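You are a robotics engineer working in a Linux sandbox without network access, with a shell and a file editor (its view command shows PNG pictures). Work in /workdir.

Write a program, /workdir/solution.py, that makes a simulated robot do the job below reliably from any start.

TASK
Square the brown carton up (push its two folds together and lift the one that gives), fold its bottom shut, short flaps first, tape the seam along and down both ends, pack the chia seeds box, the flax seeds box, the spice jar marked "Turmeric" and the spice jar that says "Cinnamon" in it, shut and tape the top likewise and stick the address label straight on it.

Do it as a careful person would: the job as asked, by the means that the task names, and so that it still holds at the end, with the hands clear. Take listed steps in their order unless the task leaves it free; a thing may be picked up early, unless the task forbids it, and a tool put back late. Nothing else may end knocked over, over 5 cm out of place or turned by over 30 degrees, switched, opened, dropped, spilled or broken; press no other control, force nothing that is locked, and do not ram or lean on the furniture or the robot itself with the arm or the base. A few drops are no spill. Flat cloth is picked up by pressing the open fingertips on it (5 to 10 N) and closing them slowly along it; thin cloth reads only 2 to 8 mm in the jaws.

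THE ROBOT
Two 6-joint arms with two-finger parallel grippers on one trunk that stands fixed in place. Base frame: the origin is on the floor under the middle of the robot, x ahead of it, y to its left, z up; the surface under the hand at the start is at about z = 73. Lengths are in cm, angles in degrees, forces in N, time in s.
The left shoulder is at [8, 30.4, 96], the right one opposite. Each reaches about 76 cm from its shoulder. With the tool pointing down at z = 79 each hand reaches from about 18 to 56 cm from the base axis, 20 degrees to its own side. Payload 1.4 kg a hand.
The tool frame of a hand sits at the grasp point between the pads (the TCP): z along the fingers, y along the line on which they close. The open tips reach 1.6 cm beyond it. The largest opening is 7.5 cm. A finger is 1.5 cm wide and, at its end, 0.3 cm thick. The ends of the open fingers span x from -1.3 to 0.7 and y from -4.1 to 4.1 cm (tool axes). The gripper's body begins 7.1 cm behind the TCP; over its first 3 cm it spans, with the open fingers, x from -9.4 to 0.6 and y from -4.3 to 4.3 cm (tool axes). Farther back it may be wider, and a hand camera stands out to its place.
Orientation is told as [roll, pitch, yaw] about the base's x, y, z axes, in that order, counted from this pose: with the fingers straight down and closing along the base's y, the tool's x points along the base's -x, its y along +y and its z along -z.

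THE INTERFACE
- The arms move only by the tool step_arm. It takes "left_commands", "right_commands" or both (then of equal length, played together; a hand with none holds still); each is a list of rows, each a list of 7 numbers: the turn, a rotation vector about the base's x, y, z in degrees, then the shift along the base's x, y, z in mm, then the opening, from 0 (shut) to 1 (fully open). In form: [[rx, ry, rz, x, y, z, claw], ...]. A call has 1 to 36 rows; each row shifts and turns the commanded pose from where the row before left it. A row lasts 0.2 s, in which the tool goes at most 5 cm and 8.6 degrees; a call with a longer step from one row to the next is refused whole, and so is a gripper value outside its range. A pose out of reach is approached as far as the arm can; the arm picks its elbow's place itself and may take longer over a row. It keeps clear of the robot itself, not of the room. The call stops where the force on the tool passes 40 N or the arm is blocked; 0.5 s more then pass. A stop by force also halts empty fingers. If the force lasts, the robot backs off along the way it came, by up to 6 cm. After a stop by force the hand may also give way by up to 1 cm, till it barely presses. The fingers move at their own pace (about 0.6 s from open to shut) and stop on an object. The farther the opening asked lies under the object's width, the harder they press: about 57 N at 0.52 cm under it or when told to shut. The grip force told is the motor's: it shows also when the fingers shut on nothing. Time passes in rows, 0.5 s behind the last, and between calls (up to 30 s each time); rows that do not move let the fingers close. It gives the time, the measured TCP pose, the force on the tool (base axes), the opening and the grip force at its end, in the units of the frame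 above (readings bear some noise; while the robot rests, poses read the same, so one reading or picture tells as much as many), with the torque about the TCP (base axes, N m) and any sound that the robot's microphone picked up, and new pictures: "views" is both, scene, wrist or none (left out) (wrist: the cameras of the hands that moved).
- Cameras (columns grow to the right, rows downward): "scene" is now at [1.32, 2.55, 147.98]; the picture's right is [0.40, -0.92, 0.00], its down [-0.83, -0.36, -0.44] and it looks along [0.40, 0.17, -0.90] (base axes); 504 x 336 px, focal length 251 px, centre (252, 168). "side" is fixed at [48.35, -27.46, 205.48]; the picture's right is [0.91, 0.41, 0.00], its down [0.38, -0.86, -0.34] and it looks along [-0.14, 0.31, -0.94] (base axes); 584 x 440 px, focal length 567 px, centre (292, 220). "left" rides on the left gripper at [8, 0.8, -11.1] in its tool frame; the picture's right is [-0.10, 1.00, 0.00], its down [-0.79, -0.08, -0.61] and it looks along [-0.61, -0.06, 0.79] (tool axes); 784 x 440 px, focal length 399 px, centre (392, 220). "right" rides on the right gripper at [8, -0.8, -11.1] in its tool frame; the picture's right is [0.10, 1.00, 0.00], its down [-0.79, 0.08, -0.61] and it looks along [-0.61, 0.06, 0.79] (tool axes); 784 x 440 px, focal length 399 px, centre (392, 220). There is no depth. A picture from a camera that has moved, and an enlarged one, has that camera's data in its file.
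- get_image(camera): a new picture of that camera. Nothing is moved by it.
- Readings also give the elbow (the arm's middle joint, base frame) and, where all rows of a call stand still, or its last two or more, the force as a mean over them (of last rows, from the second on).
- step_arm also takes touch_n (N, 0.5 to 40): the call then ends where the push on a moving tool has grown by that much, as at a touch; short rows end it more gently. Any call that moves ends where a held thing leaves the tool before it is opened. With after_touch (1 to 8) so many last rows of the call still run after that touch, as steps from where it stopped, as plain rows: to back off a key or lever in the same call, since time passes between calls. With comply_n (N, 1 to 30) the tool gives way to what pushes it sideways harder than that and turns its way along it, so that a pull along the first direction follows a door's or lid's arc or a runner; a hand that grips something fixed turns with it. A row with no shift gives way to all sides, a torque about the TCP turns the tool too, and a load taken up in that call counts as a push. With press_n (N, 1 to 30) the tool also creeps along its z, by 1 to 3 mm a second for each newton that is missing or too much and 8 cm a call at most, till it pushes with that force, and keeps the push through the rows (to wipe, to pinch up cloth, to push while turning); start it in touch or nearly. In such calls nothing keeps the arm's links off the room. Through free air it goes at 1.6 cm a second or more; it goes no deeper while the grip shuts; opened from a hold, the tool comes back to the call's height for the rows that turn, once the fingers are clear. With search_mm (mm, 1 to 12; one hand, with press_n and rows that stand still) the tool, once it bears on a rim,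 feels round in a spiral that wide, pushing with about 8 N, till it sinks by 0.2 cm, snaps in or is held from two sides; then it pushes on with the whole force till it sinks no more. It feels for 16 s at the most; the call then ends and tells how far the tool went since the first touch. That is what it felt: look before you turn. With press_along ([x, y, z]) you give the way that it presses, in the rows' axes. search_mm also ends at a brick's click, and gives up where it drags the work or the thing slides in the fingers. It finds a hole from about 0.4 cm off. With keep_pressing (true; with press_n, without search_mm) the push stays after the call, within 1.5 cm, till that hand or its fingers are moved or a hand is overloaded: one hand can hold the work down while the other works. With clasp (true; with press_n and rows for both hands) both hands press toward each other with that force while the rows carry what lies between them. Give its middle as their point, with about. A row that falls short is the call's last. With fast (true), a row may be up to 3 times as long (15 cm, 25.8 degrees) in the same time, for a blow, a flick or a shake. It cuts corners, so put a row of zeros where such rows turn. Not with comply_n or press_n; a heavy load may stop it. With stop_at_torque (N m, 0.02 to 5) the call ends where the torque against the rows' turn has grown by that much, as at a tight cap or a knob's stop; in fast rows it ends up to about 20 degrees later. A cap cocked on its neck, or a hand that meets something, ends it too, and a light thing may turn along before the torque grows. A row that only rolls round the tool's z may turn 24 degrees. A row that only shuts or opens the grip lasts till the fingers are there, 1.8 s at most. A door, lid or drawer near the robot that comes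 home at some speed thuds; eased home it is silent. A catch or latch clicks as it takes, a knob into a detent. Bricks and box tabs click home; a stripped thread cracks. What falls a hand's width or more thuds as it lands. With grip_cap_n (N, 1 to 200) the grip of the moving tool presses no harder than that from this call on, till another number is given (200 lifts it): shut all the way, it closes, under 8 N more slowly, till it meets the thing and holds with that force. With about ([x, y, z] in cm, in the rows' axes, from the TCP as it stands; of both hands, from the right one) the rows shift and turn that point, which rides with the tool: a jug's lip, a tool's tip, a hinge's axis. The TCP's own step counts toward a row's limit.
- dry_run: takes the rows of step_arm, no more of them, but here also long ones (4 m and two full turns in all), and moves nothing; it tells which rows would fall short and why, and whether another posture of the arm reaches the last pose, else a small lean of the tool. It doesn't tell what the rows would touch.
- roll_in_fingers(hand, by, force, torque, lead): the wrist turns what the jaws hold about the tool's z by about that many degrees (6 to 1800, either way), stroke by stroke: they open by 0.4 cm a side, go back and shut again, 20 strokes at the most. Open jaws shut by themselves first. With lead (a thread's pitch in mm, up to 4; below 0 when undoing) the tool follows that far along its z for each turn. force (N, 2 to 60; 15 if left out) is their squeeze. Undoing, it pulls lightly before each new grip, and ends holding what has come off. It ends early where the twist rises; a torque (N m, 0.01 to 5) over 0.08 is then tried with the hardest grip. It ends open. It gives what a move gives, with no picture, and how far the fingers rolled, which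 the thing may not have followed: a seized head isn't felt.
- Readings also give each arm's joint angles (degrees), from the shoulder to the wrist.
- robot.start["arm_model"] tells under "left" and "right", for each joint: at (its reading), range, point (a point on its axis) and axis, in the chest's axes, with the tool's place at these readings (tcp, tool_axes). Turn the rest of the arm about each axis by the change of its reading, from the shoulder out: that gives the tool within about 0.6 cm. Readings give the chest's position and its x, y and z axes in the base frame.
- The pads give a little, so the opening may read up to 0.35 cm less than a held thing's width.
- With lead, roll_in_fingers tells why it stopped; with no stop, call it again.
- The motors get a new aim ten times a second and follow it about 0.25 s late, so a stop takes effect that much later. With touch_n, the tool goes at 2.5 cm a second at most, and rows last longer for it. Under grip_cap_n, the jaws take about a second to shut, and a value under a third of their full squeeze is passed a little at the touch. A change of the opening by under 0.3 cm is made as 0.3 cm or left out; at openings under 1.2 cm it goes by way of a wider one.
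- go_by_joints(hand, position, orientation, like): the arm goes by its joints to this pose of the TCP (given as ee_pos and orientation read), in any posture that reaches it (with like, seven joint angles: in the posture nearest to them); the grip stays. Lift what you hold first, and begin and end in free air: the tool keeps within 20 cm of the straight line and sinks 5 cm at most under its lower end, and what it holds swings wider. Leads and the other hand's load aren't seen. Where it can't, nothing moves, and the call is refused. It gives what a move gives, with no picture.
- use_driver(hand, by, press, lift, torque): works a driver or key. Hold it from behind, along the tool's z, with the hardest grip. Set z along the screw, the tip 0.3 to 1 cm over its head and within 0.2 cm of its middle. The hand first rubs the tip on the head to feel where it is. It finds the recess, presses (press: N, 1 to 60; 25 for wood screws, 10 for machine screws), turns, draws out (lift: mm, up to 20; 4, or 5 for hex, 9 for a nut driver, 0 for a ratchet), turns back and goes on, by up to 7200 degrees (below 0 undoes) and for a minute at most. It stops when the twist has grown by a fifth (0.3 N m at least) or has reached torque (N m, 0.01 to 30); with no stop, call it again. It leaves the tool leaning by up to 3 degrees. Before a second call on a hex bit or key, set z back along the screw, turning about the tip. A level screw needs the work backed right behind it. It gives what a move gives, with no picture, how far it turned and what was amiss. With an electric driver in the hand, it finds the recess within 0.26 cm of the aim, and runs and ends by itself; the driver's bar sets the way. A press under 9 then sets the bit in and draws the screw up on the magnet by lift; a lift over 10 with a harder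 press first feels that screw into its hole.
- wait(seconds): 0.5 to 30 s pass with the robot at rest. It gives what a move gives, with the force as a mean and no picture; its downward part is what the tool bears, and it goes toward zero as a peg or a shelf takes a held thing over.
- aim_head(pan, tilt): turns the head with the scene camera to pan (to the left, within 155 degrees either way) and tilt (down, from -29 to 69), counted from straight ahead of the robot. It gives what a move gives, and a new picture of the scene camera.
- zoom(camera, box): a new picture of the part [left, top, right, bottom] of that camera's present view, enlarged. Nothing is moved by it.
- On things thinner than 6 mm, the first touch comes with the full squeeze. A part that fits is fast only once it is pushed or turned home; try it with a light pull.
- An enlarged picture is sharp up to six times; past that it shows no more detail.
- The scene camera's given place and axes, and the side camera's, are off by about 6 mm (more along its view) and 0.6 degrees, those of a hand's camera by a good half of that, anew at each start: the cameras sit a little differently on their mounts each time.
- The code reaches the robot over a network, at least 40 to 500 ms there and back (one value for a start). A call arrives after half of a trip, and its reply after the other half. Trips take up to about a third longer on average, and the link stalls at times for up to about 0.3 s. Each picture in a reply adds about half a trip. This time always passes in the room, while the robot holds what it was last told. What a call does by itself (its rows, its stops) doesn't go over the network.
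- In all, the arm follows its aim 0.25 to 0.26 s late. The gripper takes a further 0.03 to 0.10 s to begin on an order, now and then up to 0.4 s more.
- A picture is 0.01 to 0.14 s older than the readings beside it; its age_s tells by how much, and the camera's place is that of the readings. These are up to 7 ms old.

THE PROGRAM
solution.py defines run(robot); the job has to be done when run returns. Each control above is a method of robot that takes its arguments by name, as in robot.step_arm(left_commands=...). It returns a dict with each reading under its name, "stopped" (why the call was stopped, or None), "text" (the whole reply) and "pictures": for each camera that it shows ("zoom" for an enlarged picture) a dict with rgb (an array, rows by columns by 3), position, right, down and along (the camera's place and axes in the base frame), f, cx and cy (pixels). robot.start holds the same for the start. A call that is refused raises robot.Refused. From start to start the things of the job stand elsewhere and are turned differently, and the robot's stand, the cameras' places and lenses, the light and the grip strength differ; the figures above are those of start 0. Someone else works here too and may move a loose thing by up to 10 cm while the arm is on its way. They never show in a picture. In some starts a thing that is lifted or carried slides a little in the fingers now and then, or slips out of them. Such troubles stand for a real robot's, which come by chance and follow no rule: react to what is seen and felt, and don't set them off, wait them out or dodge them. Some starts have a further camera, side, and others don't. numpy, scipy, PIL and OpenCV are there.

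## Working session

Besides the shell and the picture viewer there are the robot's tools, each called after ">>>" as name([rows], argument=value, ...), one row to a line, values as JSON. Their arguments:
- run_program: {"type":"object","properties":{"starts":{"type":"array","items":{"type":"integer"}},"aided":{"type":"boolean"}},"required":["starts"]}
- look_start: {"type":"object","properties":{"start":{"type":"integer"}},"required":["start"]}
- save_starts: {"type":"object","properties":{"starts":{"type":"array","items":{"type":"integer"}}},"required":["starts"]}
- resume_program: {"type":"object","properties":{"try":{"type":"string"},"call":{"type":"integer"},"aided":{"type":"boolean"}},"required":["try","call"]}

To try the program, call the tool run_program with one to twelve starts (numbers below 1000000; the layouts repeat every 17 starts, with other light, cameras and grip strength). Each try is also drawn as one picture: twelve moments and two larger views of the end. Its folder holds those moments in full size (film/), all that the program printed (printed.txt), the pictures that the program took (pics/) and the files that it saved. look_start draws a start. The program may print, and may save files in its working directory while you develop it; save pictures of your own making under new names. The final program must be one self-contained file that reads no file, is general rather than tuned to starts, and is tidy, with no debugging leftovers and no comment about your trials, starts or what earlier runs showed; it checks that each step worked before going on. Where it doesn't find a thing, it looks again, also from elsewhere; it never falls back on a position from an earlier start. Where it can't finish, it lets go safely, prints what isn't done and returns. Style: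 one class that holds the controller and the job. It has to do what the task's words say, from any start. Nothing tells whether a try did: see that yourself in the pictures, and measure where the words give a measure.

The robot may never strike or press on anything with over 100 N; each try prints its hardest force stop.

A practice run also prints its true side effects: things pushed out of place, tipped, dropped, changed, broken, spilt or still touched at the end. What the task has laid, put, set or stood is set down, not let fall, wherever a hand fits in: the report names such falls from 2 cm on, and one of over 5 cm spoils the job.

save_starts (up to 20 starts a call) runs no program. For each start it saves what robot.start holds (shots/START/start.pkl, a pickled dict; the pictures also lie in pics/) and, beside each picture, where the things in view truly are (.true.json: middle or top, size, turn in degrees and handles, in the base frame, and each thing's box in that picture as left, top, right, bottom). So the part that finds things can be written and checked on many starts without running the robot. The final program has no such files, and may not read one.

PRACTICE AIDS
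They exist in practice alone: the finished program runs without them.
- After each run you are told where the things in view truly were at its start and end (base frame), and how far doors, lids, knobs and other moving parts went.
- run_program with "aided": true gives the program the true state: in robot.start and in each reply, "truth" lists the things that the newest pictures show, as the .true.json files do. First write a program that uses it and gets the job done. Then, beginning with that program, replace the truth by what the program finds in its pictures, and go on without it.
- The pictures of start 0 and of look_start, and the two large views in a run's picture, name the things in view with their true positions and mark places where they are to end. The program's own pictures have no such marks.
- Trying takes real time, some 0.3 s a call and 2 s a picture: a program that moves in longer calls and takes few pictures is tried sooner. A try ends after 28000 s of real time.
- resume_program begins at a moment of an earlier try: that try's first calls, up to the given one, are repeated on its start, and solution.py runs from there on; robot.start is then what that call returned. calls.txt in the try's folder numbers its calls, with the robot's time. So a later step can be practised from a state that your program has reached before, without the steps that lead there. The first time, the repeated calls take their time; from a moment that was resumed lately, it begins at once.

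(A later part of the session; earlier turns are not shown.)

```bash
cd /workdir && cat src/k_pack.py src/l_label.py src/m_job.py src/z_run.py
```

```text
    # ------------------------------------------------------------ packing

    def check_thing(self, name, hand):
        """Looks at a thing with the head and with a hand close to it. Returns the shift from where it was thought to be."""
        known, model = self.things[name], self.model_of(name, self.things[name])
        others = self.obstacles([name, 'table', 'trays', 'robot', 'room'])
        pictures = [dict(picture, solids=others) for picture in (self.hand_picture(hand), self.look(corners(self.solids[name][0])))]
        values, quality = fit_model(pictures, model, known, (.6, .6, 4), (.4, .2, .1, .05))
        seen = sum(edge_points(picture, model, known, .05)[2] for picture in pictures)
        self.note('check', values - known, quality, seen)
        if seen > 12 and quality < .2 * seen / (seen + 10):
            raise Trouble(f'the {name} is no longer where it was')
        return np.r_[(values - known)[:2], 0] * (seen > 12)

    def goods_plan(self, hand, name, lean, offset, lowered, obstacles, cost):
        """How a hand takes one of the goods with a grip and lowers it through one of some rows of poses."""
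        jar = name in JARS
        fingers = -sin(lean) * X - cos(lean) * Z
        grip = tool(fingers, X, offset * X + (GOODS_HEIGHT - 1) * Z + .9 * fingers)
        frames = self.place_of(name) @ turn(Z, np.arange(0, 360, 15 if jar else 180))
        takes = shift(np.outer([7, 4.4, 0], Z)) @ (frames @ grip)[:, None]
        taking = self.rate(hand, takes, self.obstacles([name]), opening=6.2, other=())
        self.load[hand] = goods_load(jar, grip)
        lowering = self.rate(hand, lowered @ grip, obstacles, opening=4.6, other=())
        self.load[hand] = None
        first = np.argmax(taking - abs(self.solve(hand, takes[:, -1])[0][:, 5]) / 500)
        last = np.argmax(lowering - cost)
        return {'rating': min(taking[first], lowering[last]), 'hand': hand, 'grip': grip, 'take': takes[first],
                'lowering': lowering[last], 'lowered': lowered[last], 'cost': abs(lean - 15) / 200 + offset / 10 + cost[last]}

    def packing_plans(self, name):
        """Ways to stand one of the goods in its place in the carton. Over the flaps it may be tilted for more reach."""
        jar = name in JARS
        heading, inset, tilt = grid([-90, -80, -102, -115] if jar else [-90], [0, .25], [0, 15, 28, 40])
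        along, across = PLACES[name]
        places = carton_top(self.carton) @ standing(along - np.sign(along) * inset, across, heading, -HEIGHT)
        lifts, shares = np.array([HEIGHT + FLAP + 1.2, 13, 9, 5, 2.5, 0]), np.array([1, .85, .65, .45, .28, .12])
        obstacles = self.obstacles(['table', name] + [('lower', wall) for wall in range(4)])
        plans = []
        for hand, side in SIDE.items():
            axis = np.cross(unit((places[0, :3, 3] - (6, 30 * side, 0)) * (1, 1, 0)), Z)
            lowered = (shift(np.outer(lifts, Z) + places[:, None, :3, 3]) @ turn(axis, np.outer(tilt, shares), 6.5 * Z)
                       @ pose(places[:, None, :3, :3]))
            plans += [self.goods_plan(hand, name, lean, offset, lowered, obstacles, tilt / 500 + inset / 2)
                      for lean, offset in zip(*grid(np.arange(0, 41, 5), [0] if jar else [1.6, 2]))]
        return plans

    def nearing_plans(self, name, packer):
        """Ways to stand one of the goods on a free spot from which a hand can pack it."""
        x, y = grid(np.arange(self.table_edge + 4, 60, 1.), np.arange(-25, 45, 1.))
        points = np.column_stack([x, y, 0 * x + TABLE + 5])
        tray, half = self.solids['trays'][0]
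        off_rim = abs(box_distance(points, (tray, half + 99 * Z)))
        room = np.min([box_distance(points, solid) for solid in self.obstacles(['table', 'trays', 'robot', name])], 0)
        offsets = points - (6, 30 * SIDE[packer], 0)
        radius, heading = np.hypot(*offsets.T[:2]), np.degrees(np.arctan2(offsets[:, 1], offsets[:, 0]))
        in_carton = np.linalg.norm(points - self.carton['frame'][:3, 3], axis=1) < 15
        cost = np.maximum(radius - 38, 30 - radius) + 9 * (np.maximum(6 - room, 0) + np.maximum(4 - off_rim, 0) + 9 * in_carton)
        index, twist = grid(np.argsort(cost + np.hypot(x - self.things[name][0], y - self.things[name][1]) / 3)[:36:3],
                            np.arange(0, 360, 15) if name in JARS else [0, 180, 15, 195, -15, 165])
        frames = standing(x[index], y[index], heading[index] + twist, self.floor_at(x[index], y[index]))
        obstacles = self.obstacles(['table', 'trays', name])
        return [self.goods_plan(hand, name, lean, 0, shift(np.outer([8, 2.5, 0], Z)) @ frames[:, None], obstacles, cost[index] / 50)
                for hand in SIDE for lean in range(-45, 46, 15)]

    def pack(self, name):
        """Takes one of the goods and stands it in the carton, by way of a handier spot if need be."""
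        for attempt in range(2):
            plans = self.packing_plans(name)
            direct = attempt or max(plan['rating'] for plan in plans) > .15
            if not direct:
                plans = self.nearing_plans(name, max(plans, key=lambda plan: plan['lowering'])['hand'])
            plan = self.best_plan('pack the ' + name, plans)
            self.note(name, direct, plan['hand'], plan['rating'], plan['grip'][:3, 2], plan['lowered'][-1, :3, 3])
            self.carry_goods(name, plan['hand'], plan['grip'], plan['take'], plan['lowered'])
            if direct:
                self.packed[name], self.solids[name] = np.linalg.inv(self.carton['frame']) @ plan['lowered'][-1], []
                self.park(plan['hand'])
                self.check_carton(skew=0, flaps=3)
                return

    def carry_goods(self, name, hand, grip, take, lowered):
        jar, way = name in JARS, lowered @ grip
        self.park(OTHER[hand])
        self.travel(hand, take[1], 6.2, hold=2)
        take = shift(self.check_thing(name, hand)) @ take
        self.steer(hand, [take[1], take[2]])
        self.grip(hand, 0, hold=7, grip_cap_n=20 if jar else 10)
        self.note('width', self.width(hand), self.fingertip(hand) - apply(take[2], TIP * Z))
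        if not 3.1 < self.width(hand) < 4.4:
            raise Trouble('did not get hold of the ' + name)
        self.load[hand], self.solids[name] = dict(goods_load(jar, grip), name=name, taken=take[2]), []
        self.move(hand, take[0], step=1.2, hold=0)
        self.travel(hand, way[0], hold=1)
        correction = self.steer(hand, [*way[:-1], shift(.9 * Z) @ way[-1]], step=1.2)
        self.move(hand, shift(-.2 * Z) @ way[-1] @ correction, step=.5, hold=2)
        self.note('down', self.fingertip(hand) - apply(way[-1], TIP * Z))
        self.load[hand], self.solids[name] = None, [goods_solid(jar, lowered[-1])]
        self.things[name] = np.r_[lowered[-1, :2, 3], yaw_of(lowered[-1])]
        self.move(hand, way[-1] @ correction, opening=self.width(hand) + 1, hold=3)
        self.move(hand, *way[-2::-1][:4], hold=0)

    # ------------------------------------------------------------ the label

    @staticmethod
    def laying_way(label, grip):
        """Poses in which a hand brings the label down to a pose, and then draws out from under it."""
        down, end = label @ grip, label[..., :3, 0] * (1, 1, 0)
        return np.stack([shift(3 * Z) @ down, down, shift(2.5 * end) @ down @ shift(-Z),
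                         shift(3 * end + 3 * Z) @ down @ shift(-2 * Z)], -3)

    def label_plans(self, hand):
        """Ways in which a hand pinches the label's free end, peels it off and lays it along the seam."""
        heading, side, aside = grid(np.arange(-90, 91, 15), [1, -1], [-1.9, 0, 1.9])
        level = -np.column_stack([cos(heading), sin(heading), 0 * heading])
        pads = np.column_stack([3.65 + 0 * aside, aside, 0 * aside])
        deep = np.minimum(.85 / (cos(heading) + 1e-9), (2.9 - aside * np.sign(heading)) / (abs(sin(heading)) + 1e-9)) < 1.75
        level, pads, side = level[deep], pads[deep], side[deep]
        grips = tool(level, side[:, None] * np.cross(Z, level), pads + .7 * level)
        label = self.place_of('label') @ shift(FEEDER_HEIGHT * Z)
        nose = -LABEL_SIZE[0] / 2 * X
        peeled = label @ shift(np.outer([0, 0, 0, 4], Z)) @ turn(Y, [0, -12, -25, -25], nose)
        along, across, tilt = grid([-3, -1.5, 0, 1.5, 3], [3.1, -3.1], [10, 15, 20, 27])
        places = carton_top(self.carton) @ standing(along, across, 90 + 90 * SIDE[hand], 0)
        laid = places @ turn(Y, -tilt, nose)
        laying = np.array([self.rate(hand, self.laying_way(laid, grip), self.obstacles(), opening=1.2, tips=2, other=())
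                           for grip in grips])
        laying_cost = tilt / 60 + abs(along) / 15
        plans = []
        for grip, ahead, pad, rating in zip(grips, level, pads, laying):
            last = np.argmax(np.minimum(rating, .7) - laying_cost)
            for pitch in 0, 10, 20, 30:
                pitched = shift(pad) @ turn(np.cross(Z, ahead), pitch) @ shift(-pad) @ grip
                take = np.concatenate([label @ shift(np.outer([-4, -2], ahead)) @ pitched, peeled @ pitched])
                taking, = self.rate(hand, take[None], self.obstacles(), opening=np.r_[2.2, 2.2, 2.2, 0, 0, 0], tips=4, other=())
                plans.append({'rating': min(taking, rating[last], .7), 'hand': hand, 'grip': grip, 'take': take, 'place': places[last],
                              'laid': laid[last], 'cost': laying_cost[last] + pitch / 60 + (1 + ahead[0]) / 5 + abs(pad[1]) / 20
                              - SIDE[hand] / 8})
        return plans

    def peel_label(self, plan):
        hand = plan['hand']
        self.park(OTHER[hand])
        self.travel(hand, plan['take'][0], 2.2, hold=2)
        take = shift(self.check_thing('label', hand)) @ plan['take']
        take = take @ self.steer(hand, take[:3])
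        self.move(hand, take[2], opening=0, hold=6, grip_cap_n=200)
        self.move(hand, *take[3:], step=.5)
        self.load[hand] = label_load(plan['grip'])

    def measure_label(self, hand):
        """Corrects how the label sits in the fingers, from the head's view of it. Returns how well it fits."""
        frame = self.hand_pose(hand) @ self.load[hand]['frame']
        picture = self.look(corners(slab(frame, (14, 11), 1)), 5)
        values, quality = fit_best([picture], lambda v: label_model(frame @ standing(*v[:3], 0), v[3]),
                                   [(0, 0, yaw, 1) for yaw in (0, -12, 12)], (.4, .4, 5, .5), keep=2, blurs=(.5, .25, .12, .06))
        self.note('label', values, quality)
        if quality < .2:
            raise Trouble('the label is not in the fingers')
        if (abs(values[:3]) > (.5, .5, 2.5)).any():
            self.load[hand] = label_load(np.linalg.inv(self.load[hand]['frame'] @ standing(*values[:3], 0)))

    def dabs(self, hand, label, spots, opening, other=None):
        """Poses in which the fingertips, side by side across a lying label, stand over spots of it and on them."""
        lean, slant, side = grid([0, 15, 30, 45], [-.4, 0, .4] if opening == 0 else [0], [1, -1])
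        along = np.outer(sin(lean), X) + np.outer(slant, Y) - np.outer(cos(lean), Z)
        tips = np.array([(x, y, z) for x, y in spots for z in (2.5, 0)])
        ways = label @ shift(tips) @ tool(along, np.outer(side, X), np.zeros(3))[:, None]
        way = self.choose('press the label on', hand, ways, self.obstacles(), abs(lean - 15) / 60 + abs(slant),
                          opening=opening, tips=4, other=other)
        return way.reshape(-1, 2, 4, 4)

    def lay_label(self, plan):
        """Sets the held label's nose on the carton, holds it down there and draws the pinching fingers out."""
        hand, presser = plan['hand'], OTHER[plan['hand']]
        self.travel(hand, self.laying_way(plan['laid'], plan['grip'])[0], hold=2)
        self.measure_label(hand)
        above, down, out, away = self.laying_way(plan['laid'], np.linalg.inv(self.load[hand]['frame']))
        (over, on), = self.dabs(presser, plan['place'], [(-3.4, 0)], 3.2, self.along(hand, down))
        correction = self.steer(hand, [above, (above + down) / 2])
        self.move(hand, down @ correction, step=.4, hold=2)
        self.load[hand] = None
        self.travel(presser, shift(2 * Z) @ over, 3.2, hold=0)
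        self.move(presser, over, on, pushing(on, -8 * Z), step=1, hold=2)
        self.grip(hand, 1.2)
        self.move(hand, out @ correction, away, step=.5)
        self.move(presser, on, over)

    def press_label(self, hand, label):
        """Dabs the lying label down from its nose to its end."""
        places = np.linspace(-3.7, 3.7, 6)
        for opening in 3.8, 0:
            way = self.dabs(hand, label, [(x, 0) for x in places], opening)
            self.travel(hand, way[0, 0], opening, hold=0)
            self.move(hand, *[waypoint for over, on in way for waypoint in (over, on, pushing(on, -7 * Z), on, over)], step=1.3)

    def find_stuck_label(self, expected):
        """Where the label lies on the carton."""
        picture = self.look(corners(slab(expected, (18, 14), 1)), 5)
        values, quality = fit_best([picture], lambda v: label_model(expected @ standing(*v, -.3)),
                                   [(0, 0, yaw) for yaw in (0, -10, 10)], (.8, .8, 5), keep=2)
        self.note('stuck', values, quality)
        if quality < .3:
            raise Trouble('the label is not on the carton')
        return expected @ standing(*values, 0)

    def stick_label(self):
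        """Takes the label from its feeder and sticks it on the carton's top, along the seam."""
        if not self.label_plan or not self.label_plan['peeled']:
            self.label_plan = dict(self.best_plan('stick the label on', self.label_plans('left') + self.label_plans('right')), peeled=False)
            self.peel_label(self.label_plan)
            self.label_plan['peeled'] = True
        hand = self.label_plan['hand']
        if self.load[hand]:
            self.lay_label(self.label_plan)
        self.park()
        self.press_label(OTHER[hand], self.find_stuck_label(self.label_plan['place']))
        self.park()
        twist = wrap(yaw_of(self.find_stuck_label(self.label_plan['place'])) - yaw_of(self.carton['frame']), 180)
        self.note('twist', twist)
        if abs(twist) > 10:
            raise Trouble('the label sits askew')

    # ------------------------------------------------------------ the job

    def set_upright(self, place):
        """Stands the lying carton up at a place."""
        for _ in range(3):
            if not lying(self.carton):
                return
            before = self.carton
            self.stand_up(*self.free_place(*place))
            self.check_carton(before, flaps=5)
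        raise Trouble('the carton does not stand')

    def lay_over(self):
        """Tips the carton, whose upper end is taped shut, on to its side."""
        for _ in range(3):
            if lying(self.carton):
                return
            before = self.carton
            self.tumble_carton((50, self.free_place(46, -16, -90)[1]))
            self.check_carton(before, skew=0)
        raise Trouble('the carton does not tip over')

    def back_off(self, hand):
        """Lets go of a flap and draws the hand a little away from all that it is near."""
        frame = self.aim[hand][0]
        if not self.load[hand] and self.opening[hand] == 0 and self.width(hand) > .1:
            self.grip(hand, min(self.width(hand) + 1.5, FULL_OPENING))
        directions = unit([Z, Z - frame[:3, 2], .2 * Z - frame[:3, 2], Z - X, Z + Y, Z - Y])
        ways = shift(directions[:, None] * np.array([1, 2.5, 4, 6])[:, None]) @ frame
        angles, margin = self.solve(hand, ways)
        room = np.minimum(self.clearance(hand, angles, self.obstacles()), 2).mean(1)
        if room.max() < 2 and margin.min(1).max() > 0:
            self.move(hand, *ways[np.argmax(room - 9 * (margin.min(1) < 0))], step=1.2)

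    def put_down(self, hand):
        """Sets what a hand holds back where it was taken; the label stays in the fingers."""
        name = self.load[hand]['name']
        if name == 'tape gun':
            self.lay_gun(self.things[name])
        elif name != 'label':
            down = self.load[hand]['taken']
            self.travel(hand, shift(6 * Z) @ down)
            self.move(hand, down, step=.8, hold=2)
            self.load[hand] = None
            self.grip(hand, 6.2)
            self.note_thing(name, self.things[name])
            self.move(hand, shift(7 * Z) @ down)

    def free_hands(self):
        """Stops all pushing, sets down what the hands hold and parks them."""
        self.follow({hand: [self.hand_pose(hand)] for hand in SIDE}, step=3)
        for hand in SIDE:
            if self.load[hand] and self.load[hand]['name'] != 'label' and self.width(hand) < 1:
                self.load[hand] = None
        for hand in sorted(SIDE, key=lambda hand: bool(self.load[hand])):
            self.back_off(hand)
        for hand in sorted(SIDE, key=lambda hand: bool(self.load[hand])):
            if self.load[hand]:
                self.put_down(hand)
            self.park(hand)

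    def recover(self):
        """Frees the hands and looks where everything is now."""
        self.free_hands()
        if self.solids['unknown']:
            return
        picture = self.overview()
        self.take_tone_of_wood(picture)
        peeled = self.label_plan and self.label_plan['peeled']
        self.find_things([name for name in THINGS if name not in self.packed and not (name == 'label' and peeled)], picture)
        self.search(self.find_gun, picture, self.solids['trays'][1][0][:3, 3])
        may_tip = self.carton['skew'] > 75 if lying(self.carton) else self.carton['upper'].min() == 90 and not self.packed
        self.find_carton(self.carton, *[tipped(self.carton, *WORK_SPOT[:2])] * bool(may_tip))

    def steps(self):
        def closing(end):
            return [(f'fold the short {end} flaps', self.shut_short_flaps), (f'fold the long {end} flaps', self.shut_long_flaps),
                    (f'tape the {end}', self.tape_shut)]

        return [('look the table over', self.survey), ('square the carton up', self.square_up),
                ('stand the carton bottom up', lambda: self.set_upright(FOLDING_PLACE)), *closing('bottom'),
                ('tip the carton over', self.lay_over), ('stand the carton upright', lambda: self.set_upright(PACKING_PLACE)),
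                *((f'pack the {name}', lambda name=name: self.pack(name)) for name in PLACES), *closing('top'),
                ('stick the label on', self.stick_label), ('put the tape gun back', self.return_gun),
                ('take the hands away', self.park)]

    def insist(self, step):
        """Tries a step a few times. Returns None once it has worked, else what went wrong."""
        for attempt in range(5):
            self.whim = .12 * attempt
            try:
                if attempt:
                    self.recover()
                step()
                return None
            except (Trouble, self.robot.Refused) as error:
                trouble = str(error)
                self.note('TROUBLE', trouble)
        return trouble

    def do_job(self):
        steps = self.steps()
        for index, (_, step) in enumerate(steps):
            trouble = self.insist(step)
            if trouble:
                self.insist(self.free_hands)
                print(f'Gave up: {trouble}. Not done:', ', '.join(name for name, _ in steps[index:]))
                return
        print('The carton is packed, taped and labelled.')


def run(robot):
    CartonPacker(robot).do_job()
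```

```bash
cd /workdir && cat dev/wrap.py dev/all.py dev/allm.py dev/mockmore.py; cat tools/mock3.py
```

```text
import pickle, base64, zlib, time, traceback
np.set_printoptions(precision=2, suppress=True, linewidth=170)
def pack(o):
    if isinstance(o, dict):
        return {k: (('png', cv2.imencode('.png', v)[1].tobytes()) if k == 'rgb' else pack(v)) for k, v in o.items()}
    return type(o)(pack(v) for v in o) if isinstance(o, (list, tuple)) else o
def unpack(o):
    if isinstance(o, dict):
        return {k: (cv2.imdecode(np.frombuffer(v[1], np.uint8), 1) if k == 'rgb' else unpack(v)) for k, v in o.items()}
    return type(o)(unpack(v) for v in o) if isinstance(o, (list, tuple)) else o
def keep(name, o): pickle.dump(pack(o), open(name + '.pkl', 'wb'))
def fetch(name): return unpack(pickle.load(open(name, 'rb')))
class Dev(CartonPacker):
    def __init__(s, robot):
        super().__init__(robot); s.n = 0; s.truth = robot.start.get('truth', []); s.t0 = time.time()
        if STATE:
            d = unpack(pickle.loads(base64.b64decode(STATE))); [d.pop(k, None) for k in ('reading', 'verbose', 'first', 'last')]; s.__dict__.update(d); s.solids.setdefault('unknown', [])
    def call(s, name, **a):
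        r = super().call(name, **a); s.n += 1
        if 'truth' in r: s.truth = r['truth']
        if name == 'step_arm' and (r['stopped'] or 'out of reach' in r['text']):
            print(f'[{s.n}] STOP', [l for l in r['text'].splitlines() if not l.startswith(('left_', 'right_', 'clock', 'chest', 'head'))])
            for h in SIDE:
                if h + '_commands' in a:
                    print('  ', h, 'now', r[h + '_joint angles'], 'F', r[h + '_contact_force'])
                    if s.verbose: print(np.c_[np.arange(1, len(s.sent[h]) + 1), inverse(h, s.sent[h])[0], inverse(h, s.sent[h])[1]].round(0))
        return r
    verbose = False
    def send(s, targets, options):
        s.sent = targets; return super().send(targets, options)
    def state(s):
        d = {k: v for k, v in s.__dict__.items() if k not in ('robot', 'truth', 't0', 'last_rate', 'sent') and not callable(v)}
        d['reading'] = {k: v for k, v in s.reading.items() if k not in ('pictures', 'truth')}
        if d['head']: d['head'] = dict(d['head'], rgb=0 * d['head']['rgb'])
        return d
    def mark(s, tag):
        keep(f'st_{s.n:04d}_{tag}', s.state()); print(f"[{s.n}] {tag} t={s.reading['clock']:.0f} real={time.time()-s.t0:.0f} cpu={time.process_time():.0f}")
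    def true(s, name): return [t for t in s.truth if t['name'] == name]
    def tell(s, tag='', look=True):
        if look: s.call('get_image', camera='scene')
        print(f'[{s.n}]', tag, ' '.join((t['name'][13:].replace('bottom','B').replace('top','T').replace(' flap','').replace(' wall','W').replace(' ','')+'=%.0f'%t['now'] if 'now' in t else f"C={t['centre']} yaw {t['yaw']} tilt {t['tilt']}") for t in sorted(s.truth,key=lambda t:t['name']) if t['name'].startswith('brown') and 'inside' not in t['name'] and ('now' not in t or abs(t['now'])>1.5) and not t['name'].endswith(('back wall','left wall'))))
    def note(s, *a):
        if a[0] in ('m', 'SEARCH'): return s.mine(*a)
        if a[0] not in ('steer', 'probe', 'touch') or s.verbose: print('  ', *[('%.2f' % x if isinstance(x, float) else x) for x in a])
    def mine(s, tag='', q=0, c=None):
        c = c or s.carton; f = c['frame']
        print(f"  {tag} q={q:.2f} at {f[:3,3].round(1)} yaw {yaw_of(f):.1f} skew {c['skew']:.0f} up {c['upper'].round()}", end=' '); s.tell()
    def best(s, what, rating, cost=0):
        try: k = super().best(what, rating, cost)
        except Trouble:
            if len(rating) == len(s.last_rate[-1]): s.why(2)
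            raise
        if (s.verbose or rating[k] < -.05) and len(rating) == len(s.last_rate[-1]): print('  ' + what, f'ok {(rating>0).sum()}/{len(rating)}', end=''); s.why(pick=[k])
        return k
    first, last = 0, 99
    def steps(s):
        def wrapped(i, name, step):
            def go():
                try: step()
                except Trouble as e:
                    print(f'[{s.n}] in', [f.name for f in traceback.extract_tb(e.__traceback__)[1:] if f.name != '<lambda>']); raise
                s.mark('%02d' % i + ''.join(w[:4] for w in name.split() if w not in ('the', 'carton')))
            return name, go
        return [wrapped(i, *st) for i, st in enumerate(super().steps()) if s.first <= i <= s.last]
    def snap(s, scale=3):
        s.photo(s.carton['frame'][None, :3, 3], scale)
    def rate(s, hand, candidates, obstacles, **options):
        r = super().rate(hand, candidates, obstacles, **options); s.last_rate = hand, candidates, obstacles, options, r; return r
    def why(s, count=3, pick=None):
        hand, C, obstacles, options, r = s.last_rate
        for k in (np.argsort(-r)[:count] if pick is None else pick):
            a, m = s.solve(hand, C[k]); room = s.clearance(hand, a, obstacles, **options); i = room.argmin(); t = 2 * options.get('tips', 0)
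            c, rad = s.balls(hand, a, options.get('opening')); d = np.array([(box_distance(c, o) - rad)[i, t:-2] for o in obstacles]); j, ball = np.unravel_index(d.argmin(), d.shape)
            f = obstacles[j][0]; f = f[i] if f.ndim == 3 else f
            print(f'  why {hand} #{k} {r[k]:.2f}: margin {m.min():.0f}@{m.argmin()} q={a[m.argmin()].round()} jump {abs(np.diff(a,axis=0)).max(initial=0):.0f} room {room.min():.1f}@{i} (solid {d.min():.1f} ball {ball+t}/{len(rad)} at {c[i,ball+t].round()} box {f[:3,3].round()} {obstacles[j][1].round(1)}) z={C[k][i][:3,2]} x={C[k][i][:3,0]}')
def peek(b, hand, target, direction, dist=20, **o):
    """dev: points the hand camera at target from a direction"""
    n = 3000; R = np.random.default_rng(1)
    d = unit(unit(direction) + R.normal(0, .15, (n, 3))); eye = target + d * dist
    cam = tool(-d, R.normal(size=(n, 3)), eye - TIP * d)
    F = cam @ turn(Y, 25) @ shift((-8, 0, 11.1))
    r = b.rate(hand, F[:, None], b.obstacles())
    k = np.argmax(np.minimum(r, .8) + d @ unit(direction) * 5 - abs(b.solve(hand, F)[0] - b.aimed_angles(hand)).max(1) / 900)
    return b.travel(hand, F[k], hold=2, views='wrist')['pictures'][hand]
def full(b, tag):
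    b.call('get_image', camera='scene')
    print(tag, ' '.join(t['name'][13:].replace('bottom','B').replace('top','T').replace(' flap','').replace(' wall','W').replace(' ','')+'=%.1f'%t['now'] if 'now' in t else f"C={t['centre']} yaw {t['yaw']}" for t in sorted(b.truth,key=lambda t:t['name']) if t['name'].startswith('brown') and 'inside' not in t['name']))
def run(robot):
    import sys
    out = sys.stdout; sys.stdout = open('log.txt', 'w', buffering=1)
    b = Dev(robot)
    try: b.do_job(); b.park(); keep('end', b.look(carton_top(b.carton)[None, :3, 3], 5))
    except Exception: traceback.print_exc(file=sys.stdout)
    sys.stdout = out; L = open('log.txt').read().splitlines()
    print(*[l[:110] for l in L if 'TROUBLE' in l][:4], L[-1][:110], sep='\n')
def run(robot):
    b = Dev(robot); b.do_job()
def stand(s, x=39.5, y=-16, yaw=-90, upper=(0,0,0,0), lower=(0,0,0,0)):
    s.carton = dict(frame=standing(x, y, yaw, 84.3 if lower[0] < 45 else TABLE + HEIGHT/2 + BOARD), skew=90, upper=np.array(upper, float), lower=np.array(lower, float))
Mock.stand = stand
Mock.pin_strip = lambda s, e, o: (s.move('left', e), e)[1]
Mock.check_thing = lambda s, n, h: np.zeros(3)
Mock.measure_gun = lambda s: 1
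def _grip(s, hand, opening, hold=3, **o):
    r = CartonPacker.grip(s, hand, opening, hold, **o)
    if opening == 0 and 'grip_cap_n' in o: s.reading[hand + '_gripper_width'] = {10: 3.5, 20: 3.85, 200: 2.1}.get(o['grip_cap_n'], .3)
    return r
Mock.grip = _grip
Mock.steer = lambda s, hand, frames, **o: (s.move(hand, *frames), np.eye(4))[1]
M.Refused = type('Refused', (Exception,), {})
Mock.measure_label = lambda s, h: 1
Mock.find_stuck_label = lambda s, e: e
Mock.taped_share = lambda s: [1, 1]
Mock.take_tone_of_wood = lambda s, p: Dev.take_tone_of_wood(s, p) if p else None
def _sq(s): s.solids['unknown'] = []; Dev.square_up(s)
Mock.square_up = _sq
def _ins(s, step):
    step()
Mock.insist = _ins
Mock.confirm = lambda s, *a: None
_rt = CartonPacker.roll_tape
Mock.check_flaps = lambda s: None
Mock.roller_place = lambda s: apply(np.linalg.inv(carton_top(s.carton)) @ s.aim['right'][0] @ s.load['right']['frame'], ROLLER)
"""runs a dev function against a robot that only follows its commands; vision is replaced by the stored overview"""
import sys; sys.path.insert(0,'/workdir')
from S import *
class M:
    def __init__(s,start):
        s.st=pickle.load(open(f'/workdir/shots/{start}/start.pkl','rb')); s.t=0
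        s.P={h:(np.array(s.st[h+'_ee_pos']),Rotation.from_euler('xyz',s.st[h+'_orientation'],degrees=True).as_matrix()@DOWN) for h in SIDE}; s.w={'left':7.49,'right':7.49}; s.start=s.rep()
    def rep(s):
        p=s.st['pictures']; r={'stopped':None,'text':'','truth':[],'clock':s.t,'pictures':dict(p,zoom=p['scene'])}
        for h,(p,R) in s.P.items(): r.update({h+'_ee_pos':p,h+'_orientation':Rotation.from_matrix(R@DOWN).as_euler('xyz',degrees=True),h+'_contact_force':[0,0,0],h+'_ft_torque':[0,0,0],h+'_gripper_width':s.w[h]})
        return r
    def step_arm(s,**k):
        for h in s.P:
            rows=k.get(h+'_commands',[]); assert len(rows)<=36
            for r in rows:
                assert np.linalg.norm(r[:3])<8.6 and np.linalg.norm(r[3:6])<50
                p,R=s.P[h]; s.P[h]=(p+np.array(r[3:6])/10,Rotation.from_rotvec(r[:3],degrees=True).as_matrix()@R); s.w[h]=7.49*r[6]
        s.t+=.8+.2*max(len(k.get(h+'_commands',[])) for h in SIDE); return s.rep()
    def __getattr__(s,n): return lambda **k:s.rep()
class Mock(Dev):
    def __init__(s,start):
        super().__init__(M(start)); s.s=start
        f=f'/tmp/mock{start}.pkl'
        if not os.path.exists(f):
            o=latest(start,'overview'); s.head=o; s.park(); s.take_tone_of_wood(o); s.find_furniture(o); super().find_flat_carton(o); super().find_gun(o)
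            for n in THINGS: super().find_thing(n,o)
            del s.solids['unknown']; d={k:v for k,v in s.__dict__.items() if k in('solids','things','carton','wood','table_edge')}; d['head']=dict(o,rgb=o['rgb'][:9,:9],fields={}); pickle.dump(d,open(f,'wb'))
        else: s.park()
        s.__dict__.update(pickle.load(open(f,'rb')))
    def survey(s): pass
    def mark(s,tag): pass
    def mine(s,*a): pass
    def tell(s,*a,**k): pass
    def note(s,*a):
        if s.verbose: super().note(*a)
    def overview(s): return {}
    def take_flap(s,hand,way,gap): s.travel(hand,way[0],gap); s.move(hand,way[1]); s.grip(hand,.3)
    def snap(s,*a): pass
    def look(s,*a,**k): return {}
    def find_flat_carton(s,p): pass
    def find_gun(s,p): pass
    def find_thing(s,*a): pass
    def measure_carton(s,*a,**k): s.park(); return 1
    def feel_for_strip(s,e,o): s.move('left',e); return e
if os.path.exists('/workdir/dev/mockmore.py'): exec(open('/workdir/dev/mockmore.py').read())
if __name__=='__main__':
    src=open(sys.argv[1]).read().replace('Dev(robot)','robot').replace('b.verbose = True','b.verbose = VERB'); VERB=len(sys.argv)==3; exec(src)
    for st in map(int,sys.argv[2:]):
        b=Mock(st); t=time.time()
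        try: run(b); print(st,'mock ok t=%.0f cpu=%.0f'%(b.robot.t,time.time()-t))
        except Trouble as e: print(st,'TROUBLE',e,[f.name for f in traceback.extract_tb(sys.exc_info()[2])[2:]])
```

```bash
cd /workdir && cat S.py tools/data.py tools/ed.py; cat dev/t2.py; ls tools dev
```

```text
"""from S import * : the program's code for offline work"""
import glob as _g, sys as _s
_src=''.join(open(f).read() for f in sorted(_g.glob('/workdir/src/[a-y]_*.py')))+'\n\nSTATE=None\n'+open('/workdir/dev/wrap.py').read()
open('/tmp/S_src.py','w').write(_src)
exec(compile(_src,'/tmp/S_src.py','exec'))
import glob, json, os, sys
from PIL import Image
def loadpic(f):
    d=json.load(open(f.replace('.png','.json')))
    d={k:(np.array(v) if isinstance(v,list) else v) for k,v in d.items()}
    d['rgb']=np.array(Image.open(f).convert('RGB')); return d
def sheet(ims,cols,scale=1,out='/workdir/view/a.png'):
    ims=[cv2.resize(i,None,fx=scale,fy=scale,interpolation=cv2.INTER_AREA if scale<1 else cv2.INTER_CUBIC) for i in ims]
    ims=[i if i.ndim==3 else np.dstack([i]*3) for i in ims]
    h=max(i.shape[0] for i in ims); w=max(i.shape[1] for i in ims); rows=-(-len(ims)//cols)
    M=np.zeros((h*rows,w*cols,3),np.uint8)
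    for k,i in enumerate(ims): M[k//cols*h:k//cols*h+i.shape[0],k%cols*w:k%cols*w+i.shape[1]]=i
    Image.fromarray(M).save(out)
def label(im,t): 
    im=np.ascontiguousarray(im); cv2.putText(im,str(t),(3,22),0,.8,(0,0,0),4); cv2.putText(im,str(t),(3,22),0,.8,(255,255,0),2); return im
if os.path.exists('/workdir/view/a.png'): os.remove('/workdir/view/a.png')
def truth(s):
    T={}
    for f in glob.glob(f'/workdir/shots/{s%17}/pics/*.true.json'):
        for t in json.load(open(f))['things']:
            if t not in T.setdefault(t['name'],[]) and all(t.get('centre')!=u.get('centre') for u in T[t['name']]): T[t['name']].append(t)
    return T
def latest(s,name): return fetch(sorted(glob.glob(f'/workdir/runs/*_start{s}/{name}.pkl'))[-1])
def draw(pic,model,values,im=None,col=(0,255,255),crop=3):
    im=pic['rgb'].copy() if im is None else im; edges,solids=model(np.array(values,float))
    P=np.concatenate([np.linspace(a,b,max(2,int(np.linalg.norm(b-a)/.45))) for a,b in edges])
    P=P[~hidden(pic['position'],P,solids+pic.get('solids',[]),pic.get('balls'))]; uv=project(pic,P)
    for u,v in uv:
        if 0<=u<im.shape[1]-1 and 0<=v<im.shape[0]-1: im[int(round(v)),int(round(u))]=col; 
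    if crop is None: return im
    m=crop*pic['f']/80; lo=np.maximum(uv.min(0)-m,0).astype(int); hi=(uv.max(0)+m).astype(int)
    return im[lo[1]:hi[1],lo[0]:hi[0]]
class Still:
    def __init__(s,start): s.start=pickle.load(open(f'/workdir/shots/{start%17}/start.pkl','rb'))
def mosaic(run, numbers, b=None):
    """stitches stored zoom tiles (picture numbers) as photo() does"""
    T=[loadpic(f'/workdir/runs/{run}/pics/{n:03d}_zoom.png') for n in numbers]
    cx=max(t['cx'] for t in T); cy=max(t['cy'] for t in T); h,w=T[0]['rgb'].shape[:2]
    O=[(int(round(cx-t['cx'])),int(round(cy-t['cy']))) for t in T]
    im=np.full((max(o[1] for o in O)+h,max(o[0] for o in O)+w,3),np.nan,np.float32)
    for t,(l,u) in zip(T,O):
        part=t['rgb'].astype(np.float32); win=im[u:u+h,l:l+w]; sh=(win.max(-1)<245)&(part.max(-1)<245)
        win[:]=part*win[sh].sum(0)/part[sh].sum(0) if sh.sum()>50 else part
    im*=min(1.6,235/np.percentile(im,99.5)); p=dict(T[0],rgb=im.clip(0,255).astype(np.uint8),cx=cx,cy=cy)
    return seen_from(p,camera_pose(p)@b.head_error) if b else p
def bot(run, call):
    b=Dev(Still(0)); d=fetch(glob.glob(f'/workdir/runs/{run}/st_{call:04d}*')[0]); b.__dict__.update(d); return b
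from S import *
import re
def samples(run):
    """(bot, picture, logged fit, truth text) for each logged measurement of the carton"""
    calls=[l.split()[-1] for l in open(f'runs/{run}/calls.txt')]
    Z_=sorted(int(f.split('/')[-1].split('_')[0]) for f in glob.glob(f'runs/{run}/pics/*_zoom.png'))
    zi=np.cumsum([c=='zoom' for c in calls])-1
    sts=sorted(int(f.split('st_')[-1][:4]) for f in glob.glob(f'runs/{run}/st_*'))
    for l in open(f'runs/{run}/log.txt'):
        m=re.match(r'\s+(m|SEARCH) q=(\S+) at \[(.*?)\] yaw (\S+) skew (\S+) up \[(.*?)\] \[(\d+)\](.*)',l)
        if not m: continue
        n=int(m[7]); k=n-2; N=[]
        while calls[k]=='zoom': N.insert(0,Z_[zi[k]]); k-=1
        if not N: continue
        st=max(s for s in sts if s<=n or s==sts[0]); b=bot(run,st); stage=sts.index(max([s for s in sts if s<n] or sts[:1]))+1
        p=np.array(m[3].split(),float); yaw=float(m[4]); lying=abs(p[2]-79.85)<.3
        f=shift(p)@turn(Z,yaw)@(turn(X,90) if lying else np.eye(4))
        b.carton=dict(frame=f,skew=float(m[5]),upper=np.array(m[6].split(),float),lower=np.full(4,90.*(stage>=6 and (lying or p[2]<80))))
        yield b,mosaic(run,N,b),dict(run=run,call=n,q=float(m[2]),kind=m[1],truth=m[8],stage=stage)
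def sub(path, old, new, count=1):
    path='/workdir/src/'+path if not path.startswith(('/','dev','src','tools')) else path
    s=open(path).read()
    assert s.count(old)>=1, ('missing', path, old[:60])
    assert count!=1 or s.count(old)==1, ('ambiguous', path, old[:60])
    open(path,'w').write(s.replace(old,new))
import re
def run(robot):
    b = Dev(robot); R = np.random.default_rng(5); b.solids['unknown'] = []
    home = {h: standing(33, 24 * SIDE[h], -20 * SIDE[h], 99) @ pose(DOWN) for h in SIDE}
    b.travel('right', home['right']); b.travel('left', home['left'])
    q0 = {h: inverse(h, b.told[h])[0] for h in SIDE}
    def postures(h, n=4000):
        F = tool(unit(R.normal(size=(n, 3)) * (1, 1, .3) - .9 * Z), R.normal(size=(n, 3)), R.uniform((24, -34, 76), (54, 2, 98), (n, 3)))
        a, m = b.solve(h, F); return a[m > 8]
    P = {h: np.concatenate([postures(h, 20000)]) for h in SIDE}
    body = b.solids['robot']
    def rows(h, Q):
        F = np.concatenate([b.told[h][None], forward(h, Q)[0]])
        return [[*r, .5] for r in np.hstack([between(F[:-1], F[1:]), 10 * np.diff(F[:, :3, 3], axis=0)]).round(4).tolist()]
    out = []
    def ask(kind, Qs):
        try: t = robot.dry_run(**{h + '_commands': rows(h, Q) for h, Q in Qs.items()})['text']
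        except robot.Refused as e: t = 'REFUSED ' + str(e)
        out.append((kind, Qs, t))
    for h in SIDE:
        g = b.clearance(h, P[h], body, other=(), opening=3.75); bad = P[h][(g < -2.5) & (g > -5)]; ok = P[h][(g > 2.5) & (g < 6)]
        for k in range(130):
            e = bad[R.integers(len(bad))]; s = ok[np.linalg.norm(ok - e, axis=1).argmin()]
            lead = np.linspace(q0[h], s, 9)[1:]
            if b.clearance(h, np.linspace(q0[h], s, 30), body, opening=3.75).min() < 1.5: continue
            ask('body', {h: np.vstack([lead, np.linspace(s, e, 29)[1:]])})
    free = {h: P[h][b.clearance(h, P[h], body, other=(), opening=3.75) > 3] for h in SIDE}
    n = 0
    while n < 420:
        l = free['left'][R.integers(len(free['left']))]; c, r = b.balls('left', l, 3.75); other = (c, widened(r))
        C = free['right'][R.integers(len(free['right']), size=500)]
        g = b.clearance('right', C, [], other=other, opening=3.75); bad = C[(g < -4) & (g > -6)]; ok = C[(g > 2) & (g < 6)]
        if not len(bad) or not len(ok): continue
        d = np.linalg.norm(bad[:, None] - ok, axis=-1); i, j = np.unravel_index(d.argmin(), d.shape); e, s = bad[i], ok[j]
        L, Q = np.linspace(q0['left'], l, 25), np.linspace(q0['right'], s, 25); c, r = b.balls('left', L, 3.75)
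        if b.clearance('right', Q, body, other=(c, widened(r)), opening=3.75).min() < 1 or b.clearance('left', L, body, other=()).min() < 1: continue
        ask('arms', {'left': np.vstack([L[3::3], [l] * 28]), 'right': np.vstack([Q[3::3], np.linspace(s, e, 29)[1:]])}); n += 1
    keep('probe', out); print(len(out), out[0][2][:500], out[-1][2][:700], sep='\n')
dev:
all.py
allm.py
cap.py
m1.py
mockmore.py
probe.py
t1.py
t2.py
t3.py
t4.py
t5.py
t6.py
t7.py
wrap.py

tools:
c3.py
cal1.py
cal2.py
cal3.py
data.py
ed.py
foldmap.py
g1.py
gs.py
kin0.py
mock.py
mock2.py
mock3.py
mont.py
ortho.py
probe.py
set.py
t1.py
tab.py
```

```bash
cd /workdir && cat > /tmp/p.py <<'EOF'
from S import *
import collections,re
out=fetch(glob.glob('runs/074*/probe.pkl')[0])
C=collections.Counter(re.sub(r'[-\d.]+(, [-\d.]+)*','N',t) for _,_,t in out)
for t,n in C.most_common(14): print(n,t[:600].replace('\n',' | '))
print(out[0][2]); print(out[-1][2])
EOF
./py /tmp/p.py; cat runs/070_start19/log.txt | cut -c1-220 | tail -40
```

```text
414 right hand would fall short: row N (row N: the arm would meet the other arm; short by N cm and N degrees; another posture of the arm reaches the last pose)
92 right hand would fall short: row N (row N: the arm would meet the robot's body; short by N cm and N degrees; no clear posture reaches the last pose from here; it does with the tool turned by [N] degrees about the base axes)
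52 left hand would fall short: row N (row N: the arm would meet the robot's body; short by N cm and N degrees; no clear posture reaches the last pose from here; it does with the tool turned by [N] degrees about the base axes)
40 every row is in reach
12 right hand would fall short: row N (row N: the arm would meet the robot's body; short by N cm and N degrees; no clear posture reaches the last pose from here)
6 left hand would fall short: row N (row N: the arm would meet the robot's body; short by N cm and N degrees; no clear posture reaches the last pose from here)
4 left hand would fall short: row N (row N: the arm would meet the robot's body; short by N cm and N degrees; another posture of the arm reaches the last pose)
1 left hand would fall short: row N (row N: the arm would meet the other arm; short by N cm and N degrees; no clear posture reaches the last pose from here; it does with the tool turned by [N] degrees about the base axes) | right hand would fall short: row N (row N: the arm would meet the other arm; short by N cm and N degrees; another posture of the arm reaches the last pose)
1 left hand would fall short: row N (row N: the arm would meet the other arm; short by N cm and N degrees; another posture of the arm reaches the last pose) | right hand would fall short: row N (row N: the arm would meet the other arm; short by N cm and N degrees; another posture of the arm reaches the last pose)
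1 right hand would fall short: row N (row N: the arm would meet the other arm; short by N cm and N degrees; no clear posture reaches the last pose from here; it does with the tool turned by [N] degrees about the base axes)
left hand would fall short: row 29, 30, 31, 32, 33, 34, 35, 36 (row 29: the arm would meet the robot's body; short by 0.7 cm and 1.0 degrees; no clear posture reaches the last pose from here; it does with the tool turned by [15.0, 26.0, 2.0] degrees about the base axes)
right hand would fall short: row 25, 26, 27, 28, 29, 30, 31, 32, 33, 34, 35, 36 (row 25: the arm would meet the other arm; short by 0.6 cm and 2.0 degrees; another posture of the arm reaches the last pose)
   check [ 0.58  0.22 -0.18] 0.37 248.42
   width 3.85 [0.07 0.04 0.16]
   down [-0.03  0.1   0.16]
  m q=0.33 at [ 34.7 -11.   78.2] yaw -100.2 skew 90 up [ 0. -2.  1. -1.] [375]  C=[40.9, -12.2, 78.0] yaw -100.0 tilt 90 rightW=90
[375] 11packcinnjar t=1028 real=1217 cpu=84
   confirm carton 0.34 852
  m q=0.37 at [ 34.7 -11.   78.2] yaw -100.3 skew 90 up [-0. 59.  2. 58.] [388]  C=[40.9, -12.2, 78.0] yaw -100.0 tilt 90 rightT=59 rightW=90
[388] 12foldshortopflap t=1077 real=1259 cpu=86
   confirm carton 0.37 465
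  m q=0.32 at [ 43.8 -17.9  78.2] yaw -49.6 skew 90 up [-0. 60.  2. 59.] [400]  C=[48.7, -13.7, 78.0] yaw -50.0 tilt 90
   confirm carton 0.31 485
[409] STOP ["left hand out of reach, approached as far as the arm can: row 18 (row 18: the arm would meet the robot's body; short by 0.3 cm and 5.0 degrees)", "left joints allow a turn about the tool's z of: [0.0, -180.0
   left now [63.3, 50.9, 0.0, 118.6, -73.2, 119.7, -64.2] F [-0.1, -1.1, 6.6]
[410] in ['shut_long_flaps', 'fold_long_flap', 'move', 'follow', 'send', 'send']
   TROUBLE an arm was stopped: out of reach
   flaps (np.float64(0.31), array([ 1., 83., 24., 85.])) (np.float64(0.31), array([ 1., 83., 24., 86.])) (np.float64(0.3), array([ 1., 81., 22., 60.]))
   confirm carton 0.34 388
[432] STOP ["left hand out of reach, approached as far as the arm can: row 13 (row 13: the arm would meet the robot's body; short by 0.4 cm and 5.0 degrees)", "left joints allow a turn about the tool's z of: [0.0, -180.0
   left now [62.7, 51.1, 0.0, 119.2, -74.6, 118.1, -65.0] F [0.6, -0.7, 5.1]
[433] in ['shut_long_flaps', 'fold_long_flap', 'move', 'follow', 'send', 'send']
   TROUBLE an arm was stopped: out of reach
   flaps (np.float64(0.37), array([ 1., 84., 23., 87.])) (np.float64(0.37), array([ 1., 84., 23., 87.])) (np.float64(0.32), array([ 1., 82., 23., 60.]))
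   confirm carton 0.32 381
[455] STOP ["left hand out of reach, approached as far as the arm can: row 13 (row 13: the arm would meet the robot's body; short by 0.4 cm and 5.0 degrees)", "left joints allow a turn about the tool's z of: [0.0, -180.0
   left now [62.8, 51.4, 0.0, 119.3, -75.0, 118.4, -65.7] F [-2.2, 1.3, 7.5]
[456] in ['shut_long_flaps', 'fold_long_flap', 'move', 'follow', 'send', 'send']
   TROUBLE an arm was stopped: out of reach
   flaps (np.float64(0.36), array([ 1., 84., 25., 87.])) (np.float64(0.35), array([ 1., 84., 25., 88.])) (np.float64(0.31), array([ 1., 82., 23., 60.]))
   confirm carton 0.43 503
  m q=0.40 at [ 44.1 -17.6  78.2] yaw -50.2 skew 90 up [38. 84. 24. 86.] [485]  C=[49.1, -13.4, 78.0] yaw -50.0 tilt 90 backT=40
  why right #13 -0.46: margin 41@0 q=[ 15.  14. 101.  46.  81. -23.] jump 11 room -0.6@3 (solid -0.6 ball 15/63 at [ 44. -23.  86.] box [ 41. -21.  86.] [8.8 0.2 3.2]) z=[ 0.29  0.24 -0.93] x=[-0.71 -0.59 -0.37]
  why right #1 -0.47: margin 25@0 q=[ 18.  26.  84.  63.  86. -22.] jump 11 room -0.6@3 (solid -0.6 ball 18/63 at [ 39. -15.  89.] box [ 41. -21.  86.] [8.8 0.2 3.2]) z=[ 0.13  0.11 -0.98] x=[-0.76 -0.63 -0.17]
[485] in ['shut_long_flaps', 'hold_short_flaps', 'choose', 'best', 'best']
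   TROUBLE found no way to hold the short flaps
   flaps (np.float64(0.41), array([38., 85., 24., 86.])) (np.float64(0.41), array([38., 85., 24., 85.])) (np.float64(0.28), array([ 90.,  87., 105.,  88.]))
  why right #1 -0.47: margin 25@0 q=[ 18.  26.  84.  63.  86. -22.] jump 11 room -0.6@3 (solid -0.6 ball 18/63 at [ 39. -15.  89.] box [ 41. -21.  86.] [8.8 0.2 3.2]) z=[ 0.13  0.11 -0.98] x=[-0.76 -0.63 -0.17]
  why right #13 -0.48: margin 41@0 q=[ 15.  14. 101.  46.  81. -23.] jump 11 room -0.6@3 (solid -0.6 ball 15/63 at [ 44. -23.  86.] box [ 41. -21.  86.] [8.8 0.2 3.2]) z=[ 0.29  0.24 -0.93] x=[-0.71 -0.59 -0.37]
[496] in ['shut_long_flaps', 'hold_short_flaps', 'choose', 'best', 'best']
   TROUBLE found no way to hold the short flaps
Gave up: found no way to hold the short flaps. Not done: fold the long top flaps, tape the top, stick the label on, put the tape gun back, take the hands away
```

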